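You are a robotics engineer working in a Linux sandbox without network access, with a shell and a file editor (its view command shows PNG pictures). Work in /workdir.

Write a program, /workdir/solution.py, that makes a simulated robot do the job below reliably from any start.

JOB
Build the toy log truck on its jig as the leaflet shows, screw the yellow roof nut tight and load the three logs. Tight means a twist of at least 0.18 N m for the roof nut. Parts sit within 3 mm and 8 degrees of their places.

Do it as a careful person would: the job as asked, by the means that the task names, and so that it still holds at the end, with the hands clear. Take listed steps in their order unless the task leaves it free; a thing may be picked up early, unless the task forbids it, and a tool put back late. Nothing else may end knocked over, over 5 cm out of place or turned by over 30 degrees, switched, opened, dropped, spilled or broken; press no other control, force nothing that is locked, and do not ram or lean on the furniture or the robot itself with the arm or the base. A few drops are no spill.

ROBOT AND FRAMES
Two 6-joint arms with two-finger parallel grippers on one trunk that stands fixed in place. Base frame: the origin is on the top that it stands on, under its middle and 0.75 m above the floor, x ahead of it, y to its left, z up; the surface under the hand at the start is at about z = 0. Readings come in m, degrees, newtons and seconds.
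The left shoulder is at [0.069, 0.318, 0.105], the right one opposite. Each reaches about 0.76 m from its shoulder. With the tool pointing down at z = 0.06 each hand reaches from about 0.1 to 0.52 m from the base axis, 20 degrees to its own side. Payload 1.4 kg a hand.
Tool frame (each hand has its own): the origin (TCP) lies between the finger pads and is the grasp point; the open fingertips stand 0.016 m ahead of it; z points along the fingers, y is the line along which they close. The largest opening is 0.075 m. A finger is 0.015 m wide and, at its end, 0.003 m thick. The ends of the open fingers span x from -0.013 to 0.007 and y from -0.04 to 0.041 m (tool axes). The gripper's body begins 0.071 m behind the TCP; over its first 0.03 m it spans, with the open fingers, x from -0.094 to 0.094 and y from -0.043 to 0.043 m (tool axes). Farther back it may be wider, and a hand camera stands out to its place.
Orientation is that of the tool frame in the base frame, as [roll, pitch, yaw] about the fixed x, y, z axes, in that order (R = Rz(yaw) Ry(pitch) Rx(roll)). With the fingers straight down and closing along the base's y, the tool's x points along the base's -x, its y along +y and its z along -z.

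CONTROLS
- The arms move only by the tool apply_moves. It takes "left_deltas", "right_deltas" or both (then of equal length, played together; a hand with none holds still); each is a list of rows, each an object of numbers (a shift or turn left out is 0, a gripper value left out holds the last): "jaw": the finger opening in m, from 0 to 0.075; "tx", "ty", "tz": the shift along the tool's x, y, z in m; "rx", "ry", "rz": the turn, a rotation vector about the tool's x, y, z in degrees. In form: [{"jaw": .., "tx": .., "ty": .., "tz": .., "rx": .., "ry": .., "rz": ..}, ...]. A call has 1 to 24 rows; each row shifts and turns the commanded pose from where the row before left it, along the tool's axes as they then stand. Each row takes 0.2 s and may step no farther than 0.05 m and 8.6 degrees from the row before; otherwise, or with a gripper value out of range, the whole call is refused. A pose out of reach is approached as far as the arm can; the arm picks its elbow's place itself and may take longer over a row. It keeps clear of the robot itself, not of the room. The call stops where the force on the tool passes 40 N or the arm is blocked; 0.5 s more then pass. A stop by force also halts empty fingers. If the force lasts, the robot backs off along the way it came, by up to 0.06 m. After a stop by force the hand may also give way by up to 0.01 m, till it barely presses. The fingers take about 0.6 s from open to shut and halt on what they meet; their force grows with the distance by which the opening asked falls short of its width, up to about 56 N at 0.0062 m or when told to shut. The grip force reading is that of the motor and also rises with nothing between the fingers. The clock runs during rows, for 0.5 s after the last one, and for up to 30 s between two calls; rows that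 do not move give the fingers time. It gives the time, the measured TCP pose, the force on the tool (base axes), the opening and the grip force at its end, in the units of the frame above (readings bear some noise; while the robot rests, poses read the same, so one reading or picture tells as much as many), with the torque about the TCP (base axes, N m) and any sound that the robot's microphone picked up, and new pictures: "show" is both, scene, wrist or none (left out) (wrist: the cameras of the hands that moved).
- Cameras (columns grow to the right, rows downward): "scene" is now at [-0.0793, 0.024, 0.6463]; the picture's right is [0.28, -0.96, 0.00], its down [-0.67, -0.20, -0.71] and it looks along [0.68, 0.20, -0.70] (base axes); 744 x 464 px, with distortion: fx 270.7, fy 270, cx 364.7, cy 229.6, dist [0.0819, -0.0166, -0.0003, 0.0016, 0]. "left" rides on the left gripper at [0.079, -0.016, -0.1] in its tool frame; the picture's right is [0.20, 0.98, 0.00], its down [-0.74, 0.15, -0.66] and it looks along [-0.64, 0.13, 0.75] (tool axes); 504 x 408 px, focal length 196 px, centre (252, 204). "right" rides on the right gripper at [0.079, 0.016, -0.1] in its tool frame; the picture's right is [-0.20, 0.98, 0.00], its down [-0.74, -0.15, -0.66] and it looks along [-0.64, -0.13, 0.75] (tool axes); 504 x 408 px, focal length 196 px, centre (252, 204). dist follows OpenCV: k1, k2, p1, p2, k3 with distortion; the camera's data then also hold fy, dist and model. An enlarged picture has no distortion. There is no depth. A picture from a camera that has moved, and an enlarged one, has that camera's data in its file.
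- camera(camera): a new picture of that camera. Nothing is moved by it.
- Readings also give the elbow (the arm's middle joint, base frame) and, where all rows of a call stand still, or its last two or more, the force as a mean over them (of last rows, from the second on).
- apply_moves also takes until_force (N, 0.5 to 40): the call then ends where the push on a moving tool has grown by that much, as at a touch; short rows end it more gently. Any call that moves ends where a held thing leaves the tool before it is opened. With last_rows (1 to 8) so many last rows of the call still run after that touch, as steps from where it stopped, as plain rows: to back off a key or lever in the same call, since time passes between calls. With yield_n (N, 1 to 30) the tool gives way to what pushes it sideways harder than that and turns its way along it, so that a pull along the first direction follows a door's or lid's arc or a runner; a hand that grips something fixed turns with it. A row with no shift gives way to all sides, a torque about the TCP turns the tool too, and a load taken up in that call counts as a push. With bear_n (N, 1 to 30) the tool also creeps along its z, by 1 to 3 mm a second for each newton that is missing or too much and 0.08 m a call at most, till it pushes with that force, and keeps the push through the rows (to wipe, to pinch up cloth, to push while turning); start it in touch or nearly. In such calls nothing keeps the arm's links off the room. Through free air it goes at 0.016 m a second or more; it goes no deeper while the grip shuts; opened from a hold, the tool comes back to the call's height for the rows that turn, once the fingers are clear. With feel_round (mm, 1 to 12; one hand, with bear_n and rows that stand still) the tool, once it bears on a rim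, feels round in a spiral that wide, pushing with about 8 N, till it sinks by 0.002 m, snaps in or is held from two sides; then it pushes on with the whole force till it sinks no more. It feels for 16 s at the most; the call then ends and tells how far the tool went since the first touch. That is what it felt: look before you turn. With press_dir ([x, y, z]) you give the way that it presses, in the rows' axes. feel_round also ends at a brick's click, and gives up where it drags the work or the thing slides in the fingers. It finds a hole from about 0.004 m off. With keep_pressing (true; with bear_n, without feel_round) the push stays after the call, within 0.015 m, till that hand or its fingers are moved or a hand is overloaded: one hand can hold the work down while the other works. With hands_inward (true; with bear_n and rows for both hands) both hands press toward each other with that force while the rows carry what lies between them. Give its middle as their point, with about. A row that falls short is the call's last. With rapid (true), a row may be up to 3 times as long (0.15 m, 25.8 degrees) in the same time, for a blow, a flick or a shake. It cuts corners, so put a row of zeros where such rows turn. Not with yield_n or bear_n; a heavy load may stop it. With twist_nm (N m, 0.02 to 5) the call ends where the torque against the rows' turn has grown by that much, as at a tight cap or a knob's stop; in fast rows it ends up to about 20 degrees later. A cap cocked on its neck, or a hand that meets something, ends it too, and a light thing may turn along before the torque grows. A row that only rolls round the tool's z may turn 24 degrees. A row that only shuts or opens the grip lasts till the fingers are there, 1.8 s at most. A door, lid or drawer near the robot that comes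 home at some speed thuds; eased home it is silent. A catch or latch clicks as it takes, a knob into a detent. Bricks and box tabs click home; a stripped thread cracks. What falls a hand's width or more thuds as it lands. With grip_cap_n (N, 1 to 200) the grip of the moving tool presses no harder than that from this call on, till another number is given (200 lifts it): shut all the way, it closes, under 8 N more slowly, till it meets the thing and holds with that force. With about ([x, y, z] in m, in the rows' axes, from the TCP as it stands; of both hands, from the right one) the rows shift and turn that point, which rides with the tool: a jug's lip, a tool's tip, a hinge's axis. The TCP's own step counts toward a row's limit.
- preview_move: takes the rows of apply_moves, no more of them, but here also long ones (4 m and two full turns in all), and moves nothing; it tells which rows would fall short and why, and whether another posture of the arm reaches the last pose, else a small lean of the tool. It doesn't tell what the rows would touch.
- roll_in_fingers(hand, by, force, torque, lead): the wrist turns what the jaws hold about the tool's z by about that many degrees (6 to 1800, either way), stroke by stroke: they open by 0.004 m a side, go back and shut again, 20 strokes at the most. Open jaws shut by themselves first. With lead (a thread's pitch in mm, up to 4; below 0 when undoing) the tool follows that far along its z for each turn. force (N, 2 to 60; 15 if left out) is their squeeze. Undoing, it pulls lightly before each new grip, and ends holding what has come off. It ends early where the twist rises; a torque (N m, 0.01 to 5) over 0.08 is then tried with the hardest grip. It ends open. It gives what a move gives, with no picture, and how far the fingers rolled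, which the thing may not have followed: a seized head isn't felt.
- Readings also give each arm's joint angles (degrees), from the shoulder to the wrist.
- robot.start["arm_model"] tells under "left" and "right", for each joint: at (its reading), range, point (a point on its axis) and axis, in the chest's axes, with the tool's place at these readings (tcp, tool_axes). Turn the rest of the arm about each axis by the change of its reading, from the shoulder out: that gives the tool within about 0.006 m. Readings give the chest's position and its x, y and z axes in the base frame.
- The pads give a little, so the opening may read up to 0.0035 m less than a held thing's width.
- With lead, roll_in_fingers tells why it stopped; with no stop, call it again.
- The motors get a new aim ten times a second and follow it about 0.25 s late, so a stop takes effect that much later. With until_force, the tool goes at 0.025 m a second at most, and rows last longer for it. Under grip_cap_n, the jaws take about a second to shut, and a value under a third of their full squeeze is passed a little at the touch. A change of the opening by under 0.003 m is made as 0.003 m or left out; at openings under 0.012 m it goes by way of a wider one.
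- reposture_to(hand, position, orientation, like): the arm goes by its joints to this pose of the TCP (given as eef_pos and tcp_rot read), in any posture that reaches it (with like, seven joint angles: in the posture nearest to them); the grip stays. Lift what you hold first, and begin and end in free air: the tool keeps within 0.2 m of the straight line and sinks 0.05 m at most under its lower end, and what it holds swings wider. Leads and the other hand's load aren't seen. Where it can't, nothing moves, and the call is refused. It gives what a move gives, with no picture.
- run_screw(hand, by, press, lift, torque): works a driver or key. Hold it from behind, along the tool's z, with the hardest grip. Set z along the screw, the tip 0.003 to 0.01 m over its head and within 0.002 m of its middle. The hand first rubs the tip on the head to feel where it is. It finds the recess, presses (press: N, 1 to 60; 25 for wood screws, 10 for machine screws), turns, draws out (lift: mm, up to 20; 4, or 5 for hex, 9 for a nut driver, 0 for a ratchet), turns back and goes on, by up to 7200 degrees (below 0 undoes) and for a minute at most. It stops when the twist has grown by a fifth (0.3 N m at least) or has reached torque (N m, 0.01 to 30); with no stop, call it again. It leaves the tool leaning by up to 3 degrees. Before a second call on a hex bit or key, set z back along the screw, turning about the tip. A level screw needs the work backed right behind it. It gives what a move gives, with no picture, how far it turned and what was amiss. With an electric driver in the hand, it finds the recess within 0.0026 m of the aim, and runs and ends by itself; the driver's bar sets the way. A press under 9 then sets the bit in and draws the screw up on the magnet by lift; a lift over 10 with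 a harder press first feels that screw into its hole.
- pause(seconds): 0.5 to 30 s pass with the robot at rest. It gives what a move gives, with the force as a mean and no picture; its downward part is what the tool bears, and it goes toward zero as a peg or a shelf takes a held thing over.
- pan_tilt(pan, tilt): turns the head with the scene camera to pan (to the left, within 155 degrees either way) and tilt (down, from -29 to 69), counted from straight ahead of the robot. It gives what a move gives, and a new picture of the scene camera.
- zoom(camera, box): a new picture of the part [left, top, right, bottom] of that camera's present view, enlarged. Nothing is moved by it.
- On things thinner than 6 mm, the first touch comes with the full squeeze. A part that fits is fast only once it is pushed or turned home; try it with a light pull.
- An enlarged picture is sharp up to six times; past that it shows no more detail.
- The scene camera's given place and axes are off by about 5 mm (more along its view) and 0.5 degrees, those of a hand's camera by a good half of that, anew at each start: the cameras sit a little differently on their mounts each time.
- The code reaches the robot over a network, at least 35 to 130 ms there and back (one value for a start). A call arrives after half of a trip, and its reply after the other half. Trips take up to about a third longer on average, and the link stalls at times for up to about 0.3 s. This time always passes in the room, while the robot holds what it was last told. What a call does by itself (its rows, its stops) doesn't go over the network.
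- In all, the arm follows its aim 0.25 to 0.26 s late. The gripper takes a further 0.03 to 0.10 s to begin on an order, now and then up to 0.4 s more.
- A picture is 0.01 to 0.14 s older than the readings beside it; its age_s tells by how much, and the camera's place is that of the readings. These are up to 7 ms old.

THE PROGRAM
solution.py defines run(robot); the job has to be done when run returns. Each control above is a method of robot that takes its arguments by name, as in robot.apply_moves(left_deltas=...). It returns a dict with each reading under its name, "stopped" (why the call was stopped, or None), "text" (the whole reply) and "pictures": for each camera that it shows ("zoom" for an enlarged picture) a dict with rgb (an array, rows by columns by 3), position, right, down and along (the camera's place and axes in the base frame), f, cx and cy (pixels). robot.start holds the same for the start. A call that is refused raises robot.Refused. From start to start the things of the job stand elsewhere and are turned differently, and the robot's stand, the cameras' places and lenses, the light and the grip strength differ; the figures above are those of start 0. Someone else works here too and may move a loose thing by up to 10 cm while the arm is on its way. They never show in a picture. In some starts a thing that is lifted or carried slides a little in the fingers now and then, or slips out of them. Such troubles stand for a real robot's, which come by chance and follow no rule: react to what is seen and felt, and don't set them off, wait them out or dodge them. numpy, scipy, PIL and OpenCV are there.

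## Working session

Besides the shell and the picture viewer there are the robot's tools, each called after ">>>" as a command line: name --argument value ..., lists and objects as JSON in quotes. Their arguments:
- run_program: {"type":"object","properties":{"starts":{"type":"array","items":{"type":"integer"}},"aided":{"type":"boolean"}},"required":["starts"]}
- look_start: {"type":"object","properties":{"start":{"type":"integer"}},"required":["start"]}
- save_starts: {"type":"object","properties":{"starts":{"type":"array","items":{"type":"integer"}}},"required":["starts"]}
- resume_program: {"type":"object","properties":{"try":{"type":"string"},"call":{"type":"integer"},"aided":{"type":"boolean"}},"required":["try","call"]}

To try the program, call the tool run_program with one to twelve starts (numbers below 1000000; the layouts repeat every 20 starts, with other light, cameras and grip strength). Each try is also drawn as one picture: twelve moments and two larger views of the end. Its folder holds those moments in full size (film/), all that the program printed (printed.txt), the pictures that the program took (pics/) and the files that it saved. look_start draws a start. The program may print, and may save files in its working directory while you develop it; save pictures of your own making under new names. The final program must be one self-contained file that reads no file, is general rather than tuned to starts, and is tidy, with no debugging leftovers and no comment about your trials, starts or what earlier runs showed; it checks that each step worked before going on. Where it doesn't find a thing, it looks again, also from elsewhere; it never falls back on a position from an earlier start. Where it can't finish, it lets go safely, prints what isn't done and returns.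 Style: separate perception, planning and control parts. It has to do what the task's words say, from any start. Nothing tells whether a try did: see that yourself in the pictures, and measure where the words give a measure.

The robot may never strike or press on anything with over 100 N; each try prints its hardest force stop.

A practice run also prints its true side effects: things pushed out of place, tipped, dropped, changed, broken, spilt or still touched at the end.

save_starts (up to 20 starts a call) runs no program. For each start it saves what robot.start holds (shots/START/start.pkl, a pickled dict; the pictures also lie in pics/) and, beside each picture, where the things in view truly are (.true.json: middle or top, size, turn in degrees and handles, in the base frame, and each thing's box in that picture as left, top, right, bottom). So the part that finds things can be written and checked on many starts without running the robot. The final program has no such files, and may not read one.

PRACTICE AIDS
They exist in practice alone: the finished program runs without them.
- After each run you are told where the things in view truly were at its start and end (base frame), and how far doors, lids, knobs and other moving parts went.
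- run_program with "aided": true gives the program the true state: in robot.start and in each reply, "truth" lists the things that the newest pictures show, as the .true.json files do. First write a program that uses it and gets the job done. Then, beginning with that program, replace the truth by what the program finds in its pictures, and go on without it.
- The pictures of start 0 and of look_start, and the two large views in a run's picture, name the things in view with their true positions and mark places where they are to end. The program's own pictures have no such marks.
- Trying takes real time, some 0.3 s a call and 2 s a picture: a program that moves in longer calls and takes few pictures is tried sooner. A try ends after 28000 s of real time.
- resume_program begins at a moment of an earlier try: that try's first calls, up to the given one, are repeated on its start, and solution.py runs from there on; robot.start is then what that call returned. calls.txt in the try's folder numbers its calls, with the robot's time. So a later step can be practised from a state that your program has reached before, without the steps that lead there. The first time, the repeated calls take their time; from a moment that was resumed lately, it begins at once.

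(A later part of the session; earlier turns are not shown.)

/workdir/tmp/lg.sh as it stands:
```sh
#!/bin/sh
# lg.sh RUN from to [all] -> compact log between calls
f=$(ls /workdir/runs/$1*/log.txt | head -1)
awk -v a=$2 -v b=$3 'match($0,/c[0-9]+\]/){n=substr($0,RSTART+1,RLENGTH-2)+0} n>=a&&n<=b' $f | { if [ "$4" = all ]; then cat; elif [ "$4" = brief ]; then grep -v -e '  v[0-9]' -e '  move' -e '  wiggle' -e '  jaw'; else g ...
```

```bash
cd /workdir; W=150 tmp/lg.sh 027_start9 214 305 brief | head -40; grep -h "found hood" runs/027_start9/log.txt | head -3
```

```text
c214] seat h 0.0 lead -0.3 [0.1,-0.5,-0.4,0,0,0] in hand [0.4,0,-1.3,0.2,-0.1,0]
c220] CHECK True deck [0,-0.5,0,0,0,0.1]
c220] ===== hood cpu 63 wall 400
c221] examine scene True yaw -89
c221] plan (468,630,34) face 91 lean 21 -> (341,229,83) face 90 lean 21 direct w 46 cost 0.3
c225] forget hood [468. 633. 26.] 2
c225] examine left False yaw -89
c225] MISHAP in take the hood lies otherwise than it seemed
c225] RECOVER True
c227] ===== hood cpu 69 wall 419
c227] forget roof [469. 750. 19.] 1
c231] found hood [476. 395. 34.] [-0.28 -0.96 0. ]
c232] forget hood [476. 395. 34.] 0
c232] examine scene False yaw -16
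c237] found hood [466. 633. 26.] [ 0. -0. 1.]
c238] forget hood [466. 633. 26.] 0
c238] examine scene True yaw -93
c238] plan (465,630,35) face 87 lean 18 -> (341,230,83) face 90 lean 18 direct w 46 cost 0.3
c242] forget hood [466. 633. 26.] 2
c242] examine left False yaw -93
c242] MISHAP in take the hood lies otherwise than it seemed
c242] RECOVER True
c244] ===== hood cpu 92 wall 488
c244] forget cab [450. 339. 44.] 1
c248] found cab [476. 409. 44.] [0. 0. 1.]
c253] found hood [481. 637. 26.] [0. 0. 1.]
c254] forget hood [481. 637. 26.] 0
c254] examine scene True yaw -118
c254] plan (480,635,34) face 62 lean 21 -> (341,229,83) face 90 lean 21 direct w 46 cost 0.3
c258] forget hood [482. 638. 26.] 0
c258] examine left True yaw -118
c270] MISHAP in check_hold the hood slid in the fingers
c270] RECOVER 0
c279] forget hood [243. 582. 37.] 0
c279] ===== hood cpu 110 wall 571
c283] found roof [470. 750. 19.] [-0. -0. 1.]
c295] found hood [246. 579. 26.] [-0. 0. 1.]
c296] forget hood [246. 579. 26.] 0
c296] examine scene True yaw -121
c296] plan (246,579,35) face 59 lean 0 -> (341,232,83) face 90 lean 0 direct w 46 cost 0.3
[   4.3 c11] found hood [469. 633.  26.] [ 0. -0.  1.]
[ 229.7 c231] found hood [476. 395.  34.] [-0.28 -0.96  0.  ]
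[ 243.0 c237] found hood [466. 633.  26.] [ 0. -0.  1.]
```

```bash
cd /workdir; wc -l src/*.py; ls; ls runs | tail -20; cat tmp/lg.sh tmp/sum.sh
```

```text
   123 src/a_geometry.py
   181 src/b_shapes.py
   281 src/c_edges.py
   284 src/d_parts.py
   107 src/e_detect.py
    92 src/f_kinematics.py
   224 src/g_belief.py
   227 src/h_eyes.py
   298 src/i_planner.py
    99 src/j_arm.py
   439 src/k_job.py
  2355 total
backup
build.sh
pics
runs
shots
solution.py
src
start0
tmp
022_start10
022_start8
022_start9
023_start10
023_start9
024_start3
025_start12
025_start2
025_start3
025_start7
026_start16
026_start2
027_start10
027_start2
027_start3
027_start5
027_start6
027_start7
027_start8
027_start9
#!/bin/sh
# lg.sh RUN from to [all] -> compact log between calls
f=$(ls /workdir/runs/$1*/log.txt | head -1)
awk -v a=$2 -v b=$3 'match($0,/c[0-9]+\]/){n=substr($0,RSTART+1,RLENGTH-2)+0} n>=a&&n<=b' $f | { if [ "$4" = all ]; then cat; elif [ "$4" = brief ]; then grep -v -e '  v[0-9]' -e '  move' -e '  wiggle' -e '  jaw'; else grep -v '  v[0-9]'; fi; } | sed -E 's/^\[ *[0-9.]+ //; s/ +/ /g; s/, /,/g; s/-0\.0([],])/0\1/g; s/([^0-9])0\.0([],])/\10\2/g; s/guarded/g/; s/ Mz -?0\.0[0-9]*//' | cut -c1-${W:-150}
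#!/bin/sh
# sum.sh RUN -> mishaps and last line per start
for d in /workdir/runs/$1_*; do echo "== $(basename $d): $(tail -1 $d/log.txt | cut -c1-16)"; cut -c1-110 $d/printed.txt | awk '{k=$0; sub(/^c[0-9]+ /,"",k); if(k==p) n++; else {if(NR>1) print l (n>1?" x" n:""); l=$0; n=1}; p=k} END{print l}' | head -${2:-14}; done
```

```bash
cd /workdir; cat src/k_job.py
```

```text
# ======================================================================================================
# Control: the job
# ======================================================================================================

KINDS = (CHASSIS, RACK, CAB, DECK, WHEELS, HOOD, ROOF, NUT, STACK, STAKE, LOG)
LOOKOUTS = ((75, 0.33), (-45, 0.38), (5, 0.34))
HOVER, ENTRY, PRESS = 3 * MM, 7 * MM, 4 * MM
SWAYS = np.array([1.5, 2.0, 2.5, 3.0]) * MM
NUDGED = spread((0.4, 0.4, 0.02), (0.02, 0.02, 0.2))
SNUG, TIGHT = 0.12, 0.4
MOST_ATTEMPTS = 12


class Builder:
    def __init__(self, robot):
        self.bench = Bench(robot.start)
        self.belief, self.hand = self.bench.belief, self.bench.hand
        self.eyes, self.planner, self.arm = Eyes(robot, self.bench), Planner(self.bench), Arm(robot, self.bench)
        self.seated, self.grasp, self.striving = {}, None, None

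    # ---- Getting about and finding things ----

    def travel(self, pose):
        self.arm.follow(self.planner.route(pose))

    def back_off(self, height):
        self.arm.follow(self.planner.way_up(np.clip(0.22 - self.hand.pose[2, 3], 0, height)))

    def go_to_lookout(self, azimuth, reach, height=0.21, lean=20):
        place = self.bench.kinematics.base * (1, 1, 0) + rotation(Z * azimuth * DEG) @ (reach, 0, height)
        self.travel(frame(place, tool_axes(azimuth * DEG, lean * DEG)))

    def get_to_know_the_bench(self):
        eyes = self.eyes
        for lookout in LOOKOUTS:
            self.go_to_lookout(*lookout)
            if self.bench.one(MAT) is None:
                if not eyes.find_mat():
                    continue
                eyes.find_leaflet()
            eyes.survey(KINDS)
            eyes.take_bearings()
        if self.bench.one(CHASSIS) is None:
            raise Mishap("the chassis is not to be seen")
        self.go_to_lookout(0, 0.25, 0.185, 10)
        eyes.take_bearings()
        for opening in (0.025, 0.075):
            self.arm.jaw(opening)
            eyes.calibrate_mount()

    def keep_track(self):
        """Forgets loose things that no longer show in their places, and looks for all that is missing."""
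        bench = self.bench
        for kind in KINDS[1:]:
            for thing in bench.loose(kind):
                if thing.missed:
                    bench.forget(thing)
        if any(len(bench.all(kind)) < kind.count for kind in KINDS):
            self.eyes.survey(KINDS)

    def nearest_loose(self, kind):
        """The nearest loose thing of a kind that a close look through the scene camera does not belie, or None."""
        for _ in range(kind.count + 2):
            thing = min(self.bench.loose(kind), default=None,
                        key=lambda thing: np.linalg.norm(thing.middle() - self.bench.kinematics.base))
            if thing is None or self.eyes.examine("scene", thing):
                break
        return thing if thing in self.bench.things else None

    def find(self, kind):
        """A loose thing of a kind; it is searched for if none is known."""
        self.keep_track()
        for lookout in LOOKOUTS:
            if thing := self.nearest_loose(kind):
                return thing
            self.go_to_lookout(*lookout)
            self.eyes.survey([kind])
            if not self.bench.loose(kind) and (view := self.eyes.take_bearings()):
                self.eyes.adopt([view], "left", kind, 0.5)
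        if thing := self.nearest_loose(kind):
            return thing
        raise Mishap(f"no loose {kind.name} is to be seen")

    # ---- Taking ----

    def watch_loose(self, thing, points=None):
        """Measures a loose thing from close by, and forgets it if it is gone."""
        self.eyes.look("left", points, [thing])
        if thing.missed:
            self.bench.forget(thing)
            raise Mishap(f"the {thing.kind.name} is no longer where it was")

    def take(self, thing, grasp):
        arm, hand = self.arm, self.hand
        planned, tool = thing.world(), thing.world() @ grasp.tool

        def above(height):
            return self.within_reach(raised(thing.kind.twin(thing.world(), planned) @ grasp.tool, height))

        self.striving = tool
        arm.jaw(grasp.opening(TAKING_ROOM))
        self.travel(above(LIFT))
        self.eyes.look("left", None, [thing])
        found = self.eyes.examine("left", thing)
        length, angle = distance(above(0), tool)
        if not found or length > 10 * MM or angle > 10 * DEG:
            raise Mishap(f"the {thing.kind.name} lies otherwise than it seemed")
        arm.settle(above(LIFT), 2 * MM)
        for height, points in ((11 * MM, None), (0, thing.surroundings())):
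            if arm.lower(above(height), 15 * MM, 5 * MM) > 5 * MM:
                raise Mishap(f"the fingers met something on their way to the {thing.kind.name}")
            self.watch_loose(thing, points)
        arm.settle(above(0), MM, 2)
        held = inverse(hand.pose) @ thing.kind.twin(thing.world(), planned)
        self.grip(thing, grasp)
        point = transform(held, grasp.point)
        square_up = rotation_between(held[:3, :3] @ grasp.tool[:3, 1], Y)
        held = frame(point * (1, 0, 1), square_up) @ frame(-point) @ held
        lever = carry(held[:3, 3] - point)
        self.bench.put_in_hand(thing, held, lever @ spread((0.6, 0.3, 0.6), (0.6, 1.2, 0.6)) @ lever.T)
        thing.supports, self.grasp = {}, grasp
        arm.follow([self.within_reach(raised(hand.pose, height)) for height in (LIFT / 2, LIFT)])
        self.watch_held(thing)
        self.check_hold(thing)

    def within_reach(self, pose, pivot=None):
        return self.planner.leaned(pose, pose[:3, 3] if pivot is None else pivot, 2 * DEG)

    def grips(self, grasp):
        return -4.5 * MM < self.bench.opening - grasp.width < 2.5 * MM

    def grip(self, thing, grasp):
        self.arm.jaw(0)
        if not self.grips(grasp):
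            raise Mishap(f"the fingers did not close on the {thing.kind.name}")

    def watch_held(self, thing, base=None, spot=None):
        """Measures the held thing, and with it the part that it goes onto."""
        if not self.grips(self.grasp):
            raise Mishap(f"the {thing.kind.name} slipped")
        watched = [thing] if base is None else [base, thing]
        self.eyes.look("left", None, watched)
        if spot is not None:
            self.eyes.look("left", corners(spot, 0.022), watched, 2)
            self.eyes.look("scene", corners(spot, 0.05), watched, 3)

    def check_hold(self, thing):
        """Has the way planned anew if the thing no longer lies between the pads as was planned."""
        length, angle = distance(self.grasp.slid(thing).tool, self.grasp.tool)
        if length > 5 * MM or angle > 7 * DEG:
            self.grasp = self.grasp.slid(thing)
            raise Mishap(f"the {thing.kind.name} slid in the fingers")

    # ---- Leaving ----

    def hand_over(self, thing, seat, transfer, height):
        """The hand pose that has the held thing at a height above its seat."""
        goal = raised(thing.kind.twin(self.bench.seat_pose(seat), transfer.hand @ thing.pose), height)
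        return self.within_reach(goal @ inverse(thing.pose), goal[:3, 3])

    def off_seat(self, thing, seat, point=None):
        """The step from a seat to where a thing is, in the axes of the seat's base, about its middle or another point."""
        local = frame(thing.shape.middle if point is None else point)
        step = difference(thing.world() @ local, thing.kind.twin(self.bench.seat_pose(seat), thing.world()) @ local)
        return (step.reshape(2, 3) @ self.bench.one(seat.base).world()[:3, :3]).ravel()

    def height_over(self, thing, seat):
        return self.off_seat(thing, seat, np.multiply(seat.lead, MM))[2]

    def watch_seat(self, thing, seat, height):
        self.belief.loosen(self.bench.one(CHASSIS), NUDGED)
        self.belief.shake(self.hand, 0.12 * DEG)
        self.watch_held(thing, self.bench.one(seat.base), self.bench.seat_pose(seat)[:3, 3] + Z * (height + 8 * MM))

    def line_up(self, thing, seat, transfer, height):
        for _ in range(4):
            self.check_hold(thing)
            self.arm.settle(self.hand_over(thing, seat, transfer, height), tries=2)
            self.watch_seat(thing, seat, height)
            miss = difference(self.hand_over(thing, seat, transfer, height), self.hand.pose)
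            if np.linalg.norm(miss[:2]) < MM and np.linalg.norm(miss[3:]) < DEG:
                break

    def pass_gate(self, thing, seat, transfer, gate):
        """Lines the thing up just above a height where it must enter, and eases it in."""
        for attempt, sway in enumerate(SWAYS):
            self.line_up(thing, seat, transfer, gate + HOVER)
            self.arm.wiggle(self.hand_over(thing, seat, transfer, gate - ENTRY - attempt * 1.5 * MM), sway)
            self.watch_seat(thing, seat, gate - ENTRY)
            if self.height_over(thing, seat) < gate - 4.2 * MM:
                return
            self.arm.follow([raised(self.hand.pose, gate + HOVER - self.off_seat(thing, seat)[2])])
        raise Mishap(f"the {seat.name} does not go in")

    def slide_down(self, thing, seat, transfer, height, tolerance):
        """Lowers a thing that has entered, looking now and then; where it is held up it is wiggled.

        The last few millimetres are left to its weight if they do not come with one wiggle.
        """
        sways, sway = iter(SWAYS), 0
        while (remaining := self.height_over(thing, seat) - height) > tolerance:
            stage = height + max(remaining - 25 * MM, 0)
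            goal = self.hand_over(thing, seat, transfer, stage or -PRESS)
            if sway:
                self.check_hold(thing)
                self.arm.wiggle(goal, sway)
                tolerance = max(tolerance, 3.5 * MM)
            else:
                self.arm.lower(goal, 13 * MM, 2 * PRESS)
            self.watch_seat(thing, seat, stage)
            held_up = self.height_over(thing, seat) - stage > tolerance
            sway = next(sways, None) if held_up else 0
            if sway is None:
                raise Mishap(f"the {seat.name} sticks on its way down")

    def part_with(self, thing, parent):
        """From now on the held thing is taken to rest on another, or on the bench if that is None."""
        pose = thing.world() if parent is None else inverse(parent.world()) @ thing.world()
        self.belief.reset(thing, pose, parent, spread(1, 1))
        thing.supports, self.grasp = {}, None

    def open_fingers(self, room=LEAVING_ROOM):
        self.arm.jaw(round(min(self.bench.opening + MM + 2 * room, 0.075), 3))

    def let_go(self):
        self.arm.ease(self.hand.pose)
        self.open_fingers()
        self.back_off(35 * MM)

    def put_on_seat(self, thing, seat, transfer):
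        gates = [gate * MM for gate in seat.gates]
        self.travel(self.hand_over(thing, seat, transfer, gates[0] + 10 * MM))
        self.watch_seat(thing, seat, gates[0] + 10 * MM)
        if seat.screwed:
            return self.start_thread(thing, seat, transfer, gates[0])
        for gate in gates:
            if gate < gates[0]:
                self.slide_down(thing, seat, transfer, gate + HOVER + 2 * MM, 4 * MM)
            self.pass_gate(thing, seat, transfer, gate)
        self.slide_down(thing, seat, transfer, seat.drop * MM, 2.5 * MM if seat.drop else 1.3 * MM)
        self.part_with(thing, self.bench.one(CHASSIS))
        self.let_go()

    def put_on_mat(self, thing, transfer):
        def above(height):
            goal = raised(thing.kind.twin(transfer.destination, transfer.hand @ thing.pose), height)
            return self.within_reach(goal @ inverse(thing.pose))

        self.travel(above(LIFT))
        for height, stride, give in ((10 * MM, 10 * MM, 4 * MM), (-1.5 * MM, 3 * MM, 2 * MM)):
            self.eyes.look("left", None, [thing])
            self.arm.lower(above(height), stride, give)
        self.part_with(thing, None)
        self.let_go()
        self.bench.forget(thing)

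    def sits(self, thing, seat, rise=0.0):
        """Whether a thing that was let go is on its seat, or up to `rise` above it; if not it counts as loose."""
        chassis = self.bench.one(CHASSIS)
        nominal = inverse(chassis.world()) @ thing.kind.twin(self.bench.seat_pose(seat), thing.world())
        self.belief.loosen(chassis, NUDGED)
        self.belief.reset(thing, raised(nominal, rise / 2), chassis, spread((1.2, 1.2, 1.2 + rise / 3 / MM), 1.2))
        views = (("left", None), ("left", thing.surroundings()), ("scene", thing.surroundings()))
        support = max(self.eyes.look(camera, points, [thing])[thing].support for camera, points in views)
        miss = self.off_seat(thing, seat)
        height = np.clip(miss[2], 0, rise)
        if support < CONFIRMED or np.linalg.norm(miss[:3] - Z * height) > 2.8 * MM or np.linalg.norm(miss[3:]) > 6 * DEG:
            self.belief.reset(thing, thing.world(), None, spread(2, 2))
            thing.missed = int(support < CONFIRMED)
            return False
        level = raised(nudged(nominal, difference(thing.pose, nominal) * (1, 1, 0, 0, 0, 1)), height)
        self.belief.reset(thing, level, chassis, spread((0.4, 0.4, 0.2), (0.2, 0.2, 0.4)))
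        return True

    # ---- The nut ----

    def start_thread(self, nut, seat, transfer, gate):
        """Sets the nut on the post's tip and screws it on from there."""
        self.line_up(nut, seat, transfer, gate + HOVER)
        self.arm.lower(self.hand_over(nut, seat, transfer, gate - PRESS), 3 * MM, PRESS)
        self.watch_seat(nut, seat, gate)
        height = self.height_over(nut, seat)
        if height > gate + 1.5 * MM or np.linalg.norm(self.off_seat(nut, seat)[:2]) > 4 * MM:
            raise Mishap(f"the {seat.name} is not on the post")
        self.part_with(nut, self.bench.one(CHASSIS))
        self.belief.reset(nut, raised(seat.pose, height), nut.parent, spread((0.2, 0.2, 0.6), 0.2))
        self.screw_down(nut, seat, transfer)

    def return_to_nut(self, nut, seat):
        """Takes hold of a nut that is already on the thread, and screws it on from there."""
        grip = self.planner.grip_in_place(nut, seat)
        self.arm.jaw(grip.grasp.opening(4.5 * MM))
        self.travel(self.within_reach(raised(self.hand_at_nut(nut, grip), 25 * MM)))
        self.watch_nut(nut)
        self.arm.lower(self.hand_at_nut(nut, grip), 15 * MM, 5 * MM)
        self.arm.settle(self.hand_at_nut(nut, grip))
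        self.grip(nut, grip.grasp)
        self.screw_down(nut, seat, grip)

    def hand_at_nut(self, nut, grip, angle=0.0):
        return turned_about(shifted(grip.hand, nut.world()[:3, 3] - grip.destination[:3, 3]), nut.middle(), Z * angle)

    def watch_nut(self, nut):
        self.belief.loosen(self.bench.one(CHASSIS), NUDGED)
        self.belief.loosen(nut, spread((0, 0, 0.5), 0))
        self.belief.shake(self.hand, 0.12 * DEG)
        for camera in ("left", "scene"):
            self.eyes.look(camera, corners(nut.middle(), 0.045), [nut], 3)

    def turn_round_nut(self, nut, grip, goal, stride, sink=0.0, **options):
        """Turns the hand about the post to an angle: the angle that it gets to."""
        def angle():
            return difference(self.hand.pose, self.hand_at_nut(nut, grip))[5]

        angles = np.linspace(angle(), goal, int(abs(goal - angle()) / stride) + 2)[1:]
        self.arm.follow([raised(self.hand_at_nut(nut, grip, angle), -sink) for angle in angles], smooth=False, **options)
        return angle()

    def screw_down(self, nut, seat, grip):
        """Turns the gripped nut stroke by stroke till it is snug on the roof, and then tightens it."""
        arm, snug, lobe = self.arm, False, 2 * np.pi / NUT_LOBES
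        for _ in range(24):
            last, first = self.planner.stroke(self.hand_at_nut(nut, grip), nut.middle())
            if snug:
                while arm.twist() < TIGHT and angle > last + 4 * DEG:
                    self.turn_round_nut(nut, grip, angle := angle - 4 * DEG, np.inf, free=False)
                if arm.twist() >= TIGHT:
                    return self.let_go()
            else:
                stride = (8 if self.height_over(nut, seat) > 2.5 * MM else 4) * DEG
                angle = self.turn_round_nut(nut, grip, last, stride, MM, free=False, twist_nm=SNUG)
                stopped = arm.reply["stopped"]
                self.watch_nut(nut)
                snug = stopped and self.height_over(nut, seat) < 1.5 * MM
            arm.jaw(grip.grasp.opening(4.5 * MM))
            angle += (first - angle) // lobe * lobe
            self.turn_round_nut(nut, grip, angle, 8 * DEG)
            self.watch_nut(nut)
            arm.settle(self.hand_at_nut(nut, grip, angle), MM, 2)
            self.grip(nut, grip.grasp)
        raise Mishap(f"the {seat.name} does not get tight")

    # ---- The steps ----

    def install(self, seat):
        """Brings a part to its seat, or one hop nearer."""
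        thing = self.bench.one(seat.kind)
        if seat.screwed and thing and thing.parent is self.bench.one(CHASSIS):
            self.return_to_nut(thing, seat)
        else:
            thing = self.bench.held() or self.find(seat.kind)
            transfer = self.planner.transfer(thing, seat, self.grasp)
            if self.grasp is None:
                self.take(thing, transfer.grasp)
            self.striving = transfer.hand
            if not transfer.direct:
                return self.put_on_mat(thing, transfer)
            self.put_on_seat(thing, seat, transfer)
        if not self.sits(thing, seat):
            raise Mishap(f"the {seat.name} does not sit in its place")
        self.seated[seat] = thing

    def recover(self, seat, keep_hold):
        """Gets the hand out into free air after a mishap; a part that it still holds is kept or set down on the mat."""
        thing, clear = self.bench.held(), (seat.gates[0] + 10) * MM
        if thing is None:
            self.open_fingers()
            return self.back_off(LIFT)
        at_seat = np.linalg.norm(self.off_seat(thing, seat)[:2]) < 15 * MM and self.height_over(thing, seat) < clear + 5 * MM
        if self.bench.opening < 3 * MM:
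            self.part_with(thing, None)
            self.back_off(LIFT)
            if not at_seat:
                self.bench.forget(thing)
            elif self.sits(thing, seat, seat.screwed * (seat.gates[0] + 1) * MM) and not seat.screwed:
                self.seated[seat] = thing
            return
        if at_seat:
            self.travel(self.hand_over(thing, seat, Transfer(self.grasp, self.hand.pose, None, True), clear))
        if not (keep_hold and self.grips(self.grasp)):
            self.put_on_mat(thing, self.planner.setting_down(thing, self.grasp))

    def complete(self, seat):
        """Tries a step till it has worked or has been tried too often, shunning the hand poses at which it failed."""
        self.bench.shunned.clear()
        for attempt in range(1, MOST_ATTEMPTS + 1):
            try:
                self.striving = self.hand.pose
                self.install(seat)
            except Mishap as mishap:
                print(f"{seat.name}: {mishap}")
                self.bench.shunned.append(self.striving)
                try:
                    self.recover(seat, keep_hold=attempt % 3 and attempt < MOST_ATTEMPTS)
                except Mishap as second:
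                    print(f"{seat.name}: {second}")
            if seat in self.seated:
                return
        raise Mishap(f"the {seat.name} could not be put in its place")

    def inspect(self):
        """Looks the truck over from two sides; a part that clearly shows in neither no longer counts as seated."""
        self.go_to_lookout(*LOOKOUTS[0])
        truck = self.bench.one(CHASSIS).surroundings()
        views = [self.eyes.look(camera, truck, self.seated.values()) for camera in self.bench.cameras]
        for seat, thing in list(self.seated.items()):
            supports = [fits[thing].support for fits in views if fits[thing].count > 25]
            if supports and max(supports) < 0.2:
                self.bench.forget(self.seated.pop(seat))

    def build(self, steps):
        self.get_to_know_the_bench()
        for _ in range(2):
            for seat in steps:
                if seat not in self.seated:
                    self.complete(seat)
            self.inspect()
            if len(self.seated) == len(steps):
                return

    def withdraw(self):
        """Sets down whatever is still held, and lifts the hand clear."""
        thing = self.bench.held()
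        if thing is not None:
            self.put_on_mat(thing, self.planner.setting_down(thing, self.grasp))
        self.back_off(LIFT)


def run(robot):
    builder, steps = Builder(robot), leaflet_steps()
    for action in (lambda: builder.build(steps), builder.withdraw):
        try:
            action()
        except (Mishap, robot.Refused) as trouble:
            print(f"Stopped: {trouble}")
    undone = [seat.name for seat in steps if seat not in builder.seated]
    print(f"Not done: {', '.join(undone)}." if undone else "The truck is built, its roof nut is tight and the logs are loaded.")
```

```bash
cd /workdir; cat src/g_belief.py src/h_eyes.py
```

```text
# ======================================================================================================
# Perception: one Kalman filter over the cameras, the arm's errors and the poses of all things
# ======================================================================================================

class Node:
    """An uncertain pose in its parent's frame, or in the base frame if it has no parent."""

    def __init__(self, pose, parent=None):
        self.pose, self.parent, self.span = pose, parent, None

    def world(self):
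        return self.pose if self.parent is None else self.parent.world() @ self.pose

    def twists(self):
        """What each of the node's unknowns does to its pose, as a step about the base's origin."""
        axes = np.eye(3) if self.parent is None else self.parent.world()[:3, :3]
        return carry(-self.world()[:3, 3]) @ block_diag(axes, axes)

    def correct(self, step):
        self.pose = nudged(self.pose, step)


class Thing(Node):
    def __init__(self, kind, pose, parent=None):
        super().__init__(pose, parent)
        self.kind, self.shape = kind, kind.shape
        self.missed, self.supports = 0, {}

    def middle(self):
        return transform(self.world(), self.shape.middle)

    def surroundings(self, margin=8 * MM):
        return transform(self.world(), corners(self.shape.middle, np.ptp(self.shape.points, axis=0) / 2 + margin))


class Hand(Node):
    """The true tool pose.

    The arm's stand is somewhat off its place, and each joint is off its reading by a fixed offset, by sag and by
    some wandering play.
    """
    STAND = spread((14, 6, 4), (0.3, 0.8, 0.1))
    OFFSET, SAG = np.array([1.0, 1.0, 1.5, 3.5, 3.0, 3.0]) * DEG, np.full(6, 4 * DEG)
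    PLAY = np.array([0.35, 0.3, 0.3, 0.4, 0.4, 0.4]) * DEG

    def __init__(self, kinematics, reading):
        super().__init__(reading)
        self.kinematics, self.joints = kinematics, kinematics.inverse(reading)
        self.stand, self.errors = Node(np.eye(4)), np.zeros(18)

    def effect(self, joints):
        points, axes = self.kinematics.screws(joints)
        weight = transform(self.kinematics.forward(joints), (-0.03, 0, -0.1))
        return np.hstack([np.eye(6), np.diag(np.sum(axes * np.cross(weight - points, -Z), 1)), np.eye(6)])

    def true_joints(self, joints):
        return joints + self.effect(joints) @ self.errors

    def twists(self):
        points, axes = self.kinematics.screws(self.true_joints(self.joints))
        points, axes = transform(self.stand.pose, points), axes @ self.stand.pose[:3, :3].T
        return np.hstack([self.stand.twists(), np.vstack([np.cross(points, axes).T, axes.T]) @ self.effect(self.joints)])

    def correct(self, step):
        self.stand.correct(step[:6])
        self.errors += step[6:]
        self.pose = self.pose_at(self.joints)

    def pose_at(self, joints):
        """Where the tool truly is when the joints read so."""
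        return self.stand.pose @ self.kinematics.forward(self.true_joints(joints))

    def joints_for(self, poses):
        """What the joints must read for the tool to truly be at a pose, or at a stack of poses."""
        joints = self.kinematics.inverse(inverse(self.stand.pose) @ poses)
        return joints - self.effect(joints if joints.ndim == 1 else self.joints) @ self.errors

    def limbs(self, pose):
        """The (shape, pose) of the arm's limbs, from the foot out, with the tool at a pose."""
        links = self.kinematics.links(self.kinematics.inverse(inverse(self.stand.pose) @ pose))
        return [(shape, self.stand.pose @ link) for shape, link in zip(self.kinematics.limbs, links)]


class Belief:
    def __init__(self):
        self.nodes, self.covariance = [], np.zeros((0, 0))

    def add(self, node, covariance):
        node.span = slice(len(self.covariance), len(self.covariance) + len(covariance))
        self.nodes.append(node)
        self.covariance = block_diag(self.covariance, covariance)
        return node

    def reset(self, node, pose, parent, covariance):
        node.pose, node.parent = pose, parent
        self.covariance[node.span, :] = self.covariance[:, node.span] = 0
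        self.covariance[node.span, node.span] = covariance

    def loosen(self, node, covariance):
        self.covariance[node.span, node.span] += covariance

    def shake(self, hand, angle):
        """Allows for the joints' giving way under a load."""
        play = slice(hand.span.stop - 6, hand.span.stop)
        self.covariance[play, play] += np.eye(6) * angle ** 2

    def move_hand(self, hand, reading):
        """Takes a new reading; the farther the joints went, the less of their play is still known."""
        joints = hand.kinematics.inverse(reading)
        moved = np.abs(joints - hand.joints)
        kept = np.exp(-moved / (6 * DEG) - moved.sum() / (60 * DEG) - 0.005)
        play = slice(hand.span.stop - 6, hand.span.stop)
        self.covariance[play, :] *= kept[:, None]
        self.covariance[:, play] *= kept
        self.covariance[play, play] += np.diag(hand.PLAY ** 2 * (1 - kept ** 2))
        hand.joints = joints
        hand.correct(np.r_[np.zeros(18), (kept - 1) * hand.errors[12:]])

    def rates(self, node, viewer):
        """How the unknowns move a node as it is seen from another."""
        rates = np.zeros((6, len(self.covariance)))
        for sign, link in ((1, node), (-1, viewer)):
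            while link is not None:
                rates[:, link.span] += sign * link.twists()
                link = link.parent
        return carry(node.world()[:3, 3]) @ rates

    def expect(self, node, viewer):
        rates = self.rates(node, viewer)
        return Fit(node.world(), rates @ self.covariance @ rates.T + spread(0.01, 0.01))

    def absorb(self, node, viewer, fit):
        """Takes in a fit that was made with expect(node, viewer) as its prior."""
        rates, prior = self.rates(node, viewer), self.expect(node, viewer)
        gain = self.covariance @ rates.T @ np.linalg.inv(prior.spread)
        viewpoint = viewer.world()
        for _ in range(2):
            step = gain @ difference(fit.pose, viewpoint @ inverse(viewer.world()) @ node.world())
            for other in self.nodes:
                other.correct(step[other.span])
        self.covariance -= gain @ (prior.spread - fit.spread) @ gain.T
        self.covariance = (self.covariance + self.covariance.T) / 2


def tool_reading(reply, side="left"):
    return frame(reply[f"{side}_eef_pos"], Rotation.from_euler("xyz", reply[f"{side}_tcp_rot"], degrees=True).as_matrix())


def camera_reading(picture):
    axes = np.column_stack([picture["right"], picture["down"], picture["along"]])
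    return frame(picture["position"], Rotation.from_matrix(axes).as_matrix())


class Bench:
    """All that is known: the working hand, the cameras, and the things found so far.

    The hand camera sees a held thing with the same error each time: `semblance` is where it seems to be.
    """

    def __init__(self, start):
        chest = frame(start["chest position"], np.transpose(start["chest axes"]))
        self.kinematics = Kinematics(start["arm_model"]["left"], chest)
        self.idle_hand = hand_shape(0.075), tool_reading(start, "right")
        self.mount = inverse(tool_reading(start)) @ camera_reading(start["pictures"]["left"])
        self.belief = Belief()
        self.hand = self.belief.add(Hand(self.kinematics, tool_reading(start)),
                                    block_diag(Hand.STAND, np.diag(np.r_[Hand.OFFSET, Hand.SAG, Hand.PLAY] ** 2)))
        self.cameras = {"left": self.belief.add(Node(self.mount, self.hand), spread(3, 0.35)),
                        "scene": self.belief.add(Node(camera_reading(start["pictures"]["scene"])), spread(5, 0.5))}
        self.semblance = self.belief.add(Node(np.eye(4)), spread(0, 0))
        self.opening = start["left_width"]
        self.things, self.shunned = [], []

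    def add(self, kind, pose, covariance, parent=None):
        self.things.append(self.belief.add(Thing(kind, pose, parent), covariance))
        return self.things[-1]

    def put_in_hand(self, thing, pose, covariance):
        self.belief.reset(thing, pose, self.hand, covariance)
        eye = transform(inverse(pose), self.mount[:3, 3])
        self.belief.reset(self.semblance, np.eye(4), thing, model_error(thing.shape.probes, eye, 0.12 * MM, np.zeros(3)))

    def forget(self, thing):
        self.things.remove(thing)

    def all(self, kind):
        return [thing for thing in self.things if thing.kind is kind]

    def one(self, kind):
        return next(iter(self.all(kind)), None)

    def loose(self, kind):
        return [thing for thing in self.all(kind) if thing.parent is None]

    def held(self):
        return next((thing for thing in self.things if thing.parent is self.hand), None)

    def bodies(self, *without):
        return [(thing.shape, thing.world()) for thing in self.things if thing not in without]

    def obstacles(self, without):
        return self.bodies(without, self.one(MAT)) + [self.idle_hand, (TRUNK, np.eye(4))]

    def ground(self):
        return [(TABLE, np.eye(4))] + [(mat.shape, mat.pose) for mat in self.all(MAT)]

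    def own_limbs(self, hand_pose):
        """The working arm's foot and upper arm, with the hand at a pose."""
        return self.hand.limbs(hand_pose)[:2]

    def seat_pose(self, seat):
        return self.one(seat.base).world() @ seat.pose

    def robot_screens(self, camera):
        """The robot's own parts that can come into a camera's view."""
        hand = hand_shape(round(self.opening, 3), camera == "scene"), self.hand.pose
        return [hand, *self.hand.limbs(self.hand.pose)] if camera == "scene" else [hand]

    def level(self, point):
        """The height of the mat or the table under a point."""
        local = transform(inverse(self.one(MAT).pose), point)
        return MAT_TOP * MM if np.all(np.abs(local[:2]) < np.array(MAT_SIZE) * MM / 2) else 0.0


# ======================================================================================================
# Perception: taking pictures and keeping the bench up to date with them
# ======================================================================================================

CONFIRMED, CONVINCING = 0.42, 0.65
SLIPPED = spread((4, 0.6, 4), (1.5, 7, 1.5))
PUSHED = spread((4, 4, 2), (1.5, 1.5, 4))


class Eyes:
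    def __init__(self, robot, bench):
        self.robot, self.bench, self.belief = robot, bench, bench.belief
        self.lenses = {camera: robot.start["pictures"][camera] for camera in bench.cameras}
        self.mat_colours = {}

    def zoom_box(self, camera, points):
        """The part of the camera's whole picture that holds the points."""
        lens = self.lenses[camera]
        size = np.array(lens["rgb"].shape[1::-1])
        if points is None:
            return [0, 0, *size.tolist()]
        local = transform(inverse(self.bench.cameras[camera].world()), points)
        local[:, 2] = np.maximum(local[:, 2], 0.6 * np.linalg.norm(local[:, :2], axis=1))
        matrix = np.array([[lens["f"], 0, lens["cx"]], [0, lens.get("fy", lens["f"]), lens["cy"]], [0, 0, 1]])
        pixels = cv2.projectPoints(local, np.zeros(3), np.zeros(3), matrix, np.float64(lens.get("dist", np.zeros(5))))[0]
        low, high = np.clip(pixels.min((0, 1)), 0, size), np.clip(pixels.max((0, 1)), 0, size)
        half = size / 2 * np.clip(((high - low) / size).max(), 1 / 6 if camera == "scene" else 1 / 3.5, 1)
        middle = np.clip((low + high) / 2, half, size - half)
        return [int(value) for value in np.r_[middle - half, middle + half]]

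    def picture(self, camera, points=None):
        """A new view in balanced colours, enlarged to the points if any are given."""
        bench = self.bench
        picture = self.robot.zoom(camera=camera, box=self.zoom_box(camera, points))["pictures"]["zoom"]
        if camera == "left":
            self.belief.move_hand(bench.hand, camera_reading(picture) @ inverse(bench.mount))
        view, mat = View.of(picture, bench.cameras[camera].world()), bench.one(MAT)
        colour = mat and mat_colour(view, mat.pose, self.screens(camera, mat))
        if colour is not None:
            self.mat_colours[camera] = colour
        return view.balanced(self.mat_colours.get(camera, MAT_COLOUR))

    def screens(self, camera, thing=None):
        return self.bench.bodies(thing, self.bench.one(MAT)) + self.bench.robot_screens(camera)

    def aim_head(self, point):
        scene = self.bench.cameras["scene"]
        sight = point - scene.pose[:3, 3]
        tilt = np.clip(np.arctan2(-sight[2], np.hypot(*sight[:2])) / DEG, -29, 69)
        picture = self.robot.pan_tilt(pan=float(np.arctan2(sight[1], sight[0]) / DEG), tilt=float(tilt))["pictures"]["scene"]
        pose = camera_reading(picture) @ inverse(camera_reading(self.lenses["scene"])) @ scene.pose
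        self.lenses["scene"] = picture
        self.belief.reset(scene, pose, None, spread(5, 0.5))

    def sight(self, view, camera, thing, doubt=None):
        """Measures a thing in a view. With `doubt` it may also have jumped by about that much."""
        viewer, screens = self.bench.cameras[camera], self.screens(camera, thing)
        seen = self.bench.semblance if thing.parent is viewer.parent is self.bench.hand else thing
        view.pose = viewer.world()
        fit = align(view, thing.shape, self.belief.expect(seen, viewer), screens)
        if doubt is not None and fit.count and fit.support < 0.9 * thing.supports.get(camera, 1):
            before = self.belief.covariance.copy()
            self.belief.loosen(thing, doubt)
            second = align(view, thing.shape, self.belief.expect(seen, viewer), screens)
            if second.count > 20 and second.support > max(fit.support + 0.05 + 0.7 / second.count ** 0.5, CONFIRMED):
                fit = second
            else:
                self.belief.covariance = before
        if fit.support > CONFIRMED:
            self.belief.absorb(seen, viewer, fit)
            thing.missed, thing.supports[camera] = 0, fit.support
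        elif fit.count > 40 and fit.support < 0.25:
            thing.missed += 1
        view.pose = viewer.world()
        return fit

    def locate_hand(self, view):
        """Fits all resting things as one body, since one alone could be taken for its like: whether they were found."""
        bench, belief, whole = self.bench, self.belief, Shape()
        mat, viewer, held = bench.one(MAT), bench.cameras["left"], bench.held()
        for thing in bench.things:
            if thing is not held and thing.kind not in (JIG, LEAFLET):
                whole.include(thing.shape, inverse(mat.pose) @ thing.world())
        screens = bench.robot_screens("left") + ([(held.shape, held.world())] if held else [])
        before = belief.covariance.copy()
        for doubt in (0, 1.5 * DEG, 3 * DEG):
            belief.shake(bench.hand, doubt)
            prior = belief.expect(mat, viewer)
            fit = align(view, whole, prior, screens)
            if fit.support > CONFIRMED:
                fit.spread = np.linalg.inv(np.linalg.inv(prior.spread) + np.linalg.inv(fit.spread + spread(2, 0.4)))
                belief.absorb(mat, viewer, fit)
                view.pose = viewer.world()
                return True
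        belief.covariance = before
        return False

    def look(self, camera, points=None, watched=(), landmarks=5):
        """Takes a picture and measures the watched things and the most prominent others: their fits."""
        view = self.picture(camera, points)
        return self.study(view, camera, watched, landmarks)

    def take_bearings(self):
        """Finds where the hand truly is from a wide view of the bench: the view, or None if that fails."""
        view = self.picture("left")
        if not self.locate_hand(view):
            return None
        self.study(view, "left", landmarks=9)
        return view

    def study(self, view, camera, watched=(), landmarks=5):
        prominence = {}
        for thing in self.bench.things:
            if thing.kind not in (JIG, LEAFLET) and not thing.missed:
                pixels, depths = view.project(transform(thing.world(), thing.shape.probes[::4]))
                prominence[thing] = np.sum((view.contains(pixels) & (depths > 0)) / depths ** 2) / (1 + 9 * (thing.kind is MAT))
        others = sorted((thing for thing in prominence if prominence[thing] and thing not in watched), key=prominence.get)
        fits = {}
        for thing in sorted([*others[::-1][:landmarks], *watched], key=lambda thing: -prominence.get(thing, 0)):
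            doubt = {None: PUSHED, self.bench.hand: SLIPPED}.get(thing.parent) if thing in watched else None
            fits[thing] = self.sight(view, camera, thing, doubt)
        return fits

    def calibrate_mount(self):
        """Finds where the hand camera sits from the outline of the empty fingers."""
        bench, camera = self.bench, self.bench.cameras["left"]
        shape = finger_shape(bench.opening)
        view = self.picture("left", transform(bench.hand.pose, shape.points))
        fit = align(view, shape, self.belief.expect(bench.hand, camera), ())
        if fit.support > CONFIRMED:
            self.belief.absorb(bench.hand, camera, fit)
        return fit.support > CONFIRMED

    def find_mat(self):
        """Finds the mat and turns the head to it."""
        for _ in range(2):
            found = find_mat(self.picture("scene"))
            if found is None:
                return False
            self.aim_head(found[0][:3, 3])
        self.mat_colours["scene"] = found[1]
        self.bench.add(MAT, found[0], spread((8, 8, 0.1), (0.02, 0.02, 1.5)))
        self.look("scene")
        return True

    def find_leaflet(self):
        """Looks for the leaflet behind the mat."""
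        view, mat = self.picture("scene"), self.bench.one(MAT)
        places = [mat.pose @ frame((MAT_SIZE[0] * MM / 2 + 0.03, y, 0)) for y in np.arange(-0.4, 0.45, 0.1)]
        priors = [Fit(pose, spread((20, 35, 0.3), (0.2, 0.2, 2))) for pose in places]
        best = max((align(view, LEAFLET.shape, prior, self.screens("scene")) for prior in priors), key=lambda fit: fit.support)
        if best.support > CONFIRMED:
            self.bench.add(LEAFLET, best.pose, spread(3, 0.5))

    def candidates(self, view, camera, kind, any_way):
        """(score, fit, prior covariance) for each place in a view where a thing may lie: level, or in `any_way`."""
        bench, screens = self.bench, self.screens(camera)
        rim = Shape().solid(block(*np.outer(np.add(MAT_SIZE, 40), (-0.5, 0.5)), (0, 40)), "mat")
        zone = view.silhouette(rim.solids, bench.one(MAT).pose) | (camera == "left" or kind.paint not in ("wood", "pine"))

        def rated(fit, covariance, rarity):
            whole = view.contains(view.project(transform(fit.pose, kind.shape.points))[0]).mean()
            painted = min(paint_cover(view, kind, fit.pose) / 0.6, 1)
            return fit.support * whole * painted * fit.count / (fit.count + 3) - rarity, fit, covariance

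        found, supports = [], bench.bodies() + bench.ground()[:1]
        for rest in kind.rests:
            fits = detect(view, kind, rest, bench.level, zone, screens)
            found += [rated(fit, RESTING, rest.rarity) for fit in fits]
            for fit in sorted(fits, key=lambda fit: -fit.support)[:2 * any_way]:
                found.append(rated(*propped_up(view, kind.shape, fit.pose, supports, screens), rest.rarity + 0.1))
        return found

    def is_free(self, kind, pose):
        """Whether a thing at this pose would lie neither in another nor in the place of one of its kind."""
        others = [thing for thing in self.bench.things if thing.kind is not MAT and (kind, thing.kind) != (STAKE, RACK)]
        middle = transform(pose, kind.shape.middle)
        return (gap(kind.shape, pose, [(thing.shape, thing.world()) for thing in others]) > -3 * MM
                and all(np.linalg.norm(thing.middle() - middle) > 7 * MM for thing in others if thing.kind is kind))

    def adopt(self, views, camera, kind, least_score, any_way=False):
        """Adds the best-looking things of a kind to the bench, as far as some are missing."""
        bench, viewer = self.bench, self.bench.cameras[camera]
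        found = [(*candidate, view) for view in views for candidate in self.candidates(view, camera, kind, any_way)]
        for score, fit, covariance, view in sorted(found, key=lambda item: -item[0]):
            if score > least_score and len(bench.all(kind)) < kind.count and self.is_free(kind, fit.pose):
                thing = bench.add(kind, fit.pose, covariance)
                if kind is CHASSIS:
                    bench.add(JIG, np.eye(4), spread(1, 0.5), thing)
                fit = refine(view, kind.shape, self.belief.expect(thing, viewer), fit.pose, self.screens(camera, thing))
                self.belief.absorb(thing, viewer, fit)

    def examine(self, camera, thing):
        """Looks closely at a loose thing: whether it lies as was thought, as far as it shows.

        It is turned round if it fits better so; if it fits poorly, a better fit nearby takes its place.
        """
        bench = self.bench
        view = self.picture(camera, thing.surroundings(15 * MM))
        fit = self.study(view, camera, [thing])[thing]
        turned_round = Fit(turned_about(thing.world(), thing.middle(), Z * np.pi), PUSHED)
        if refine(view, thing.shape, turned_round, turned_round.pose, self.screens(camera, thing)).support > fit.support + 0.05:
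            self.belief.reset(thing, turned_round.pose, None, PUSHED)
            fit = self.sight(view, camera, thing)
        if fit.count < 30 or fit.support > CONVINCING:
            return True
        bench.forget(thing)
        known = len(bench.things)
        self.adopt([view], camera, thing.kind, max(fit.support + 0.05, CONFIRMED), any_way=True)
        if len(bench.things) == known and fit.support > CONFIRMED:
            bench.things.append(thing)
        return thing in bench.things

    def survey(self, kinds, least_score=0.5):
        """Searches the mat and its surroundings, through the scene camera, for missing things of these kinds."""
        mat = self.bench.one(MAT)
        views = [self.picture("scene", transform(mat.pose, corners((0, y, 0.02), (0.23, 0.2, 0.02))))
                 for y in np.linspace(-0.33, 0.33, 4)]
        for view in views:
            self.study(view, "scene")
        for kind in kinds:
            for view in views:
                view.pose = self.bench.cameras["scene"].world()
            if len(self.bench.all(kind)) < kind.count:
                self.adopt(views, "scene", kind, least_score)
```

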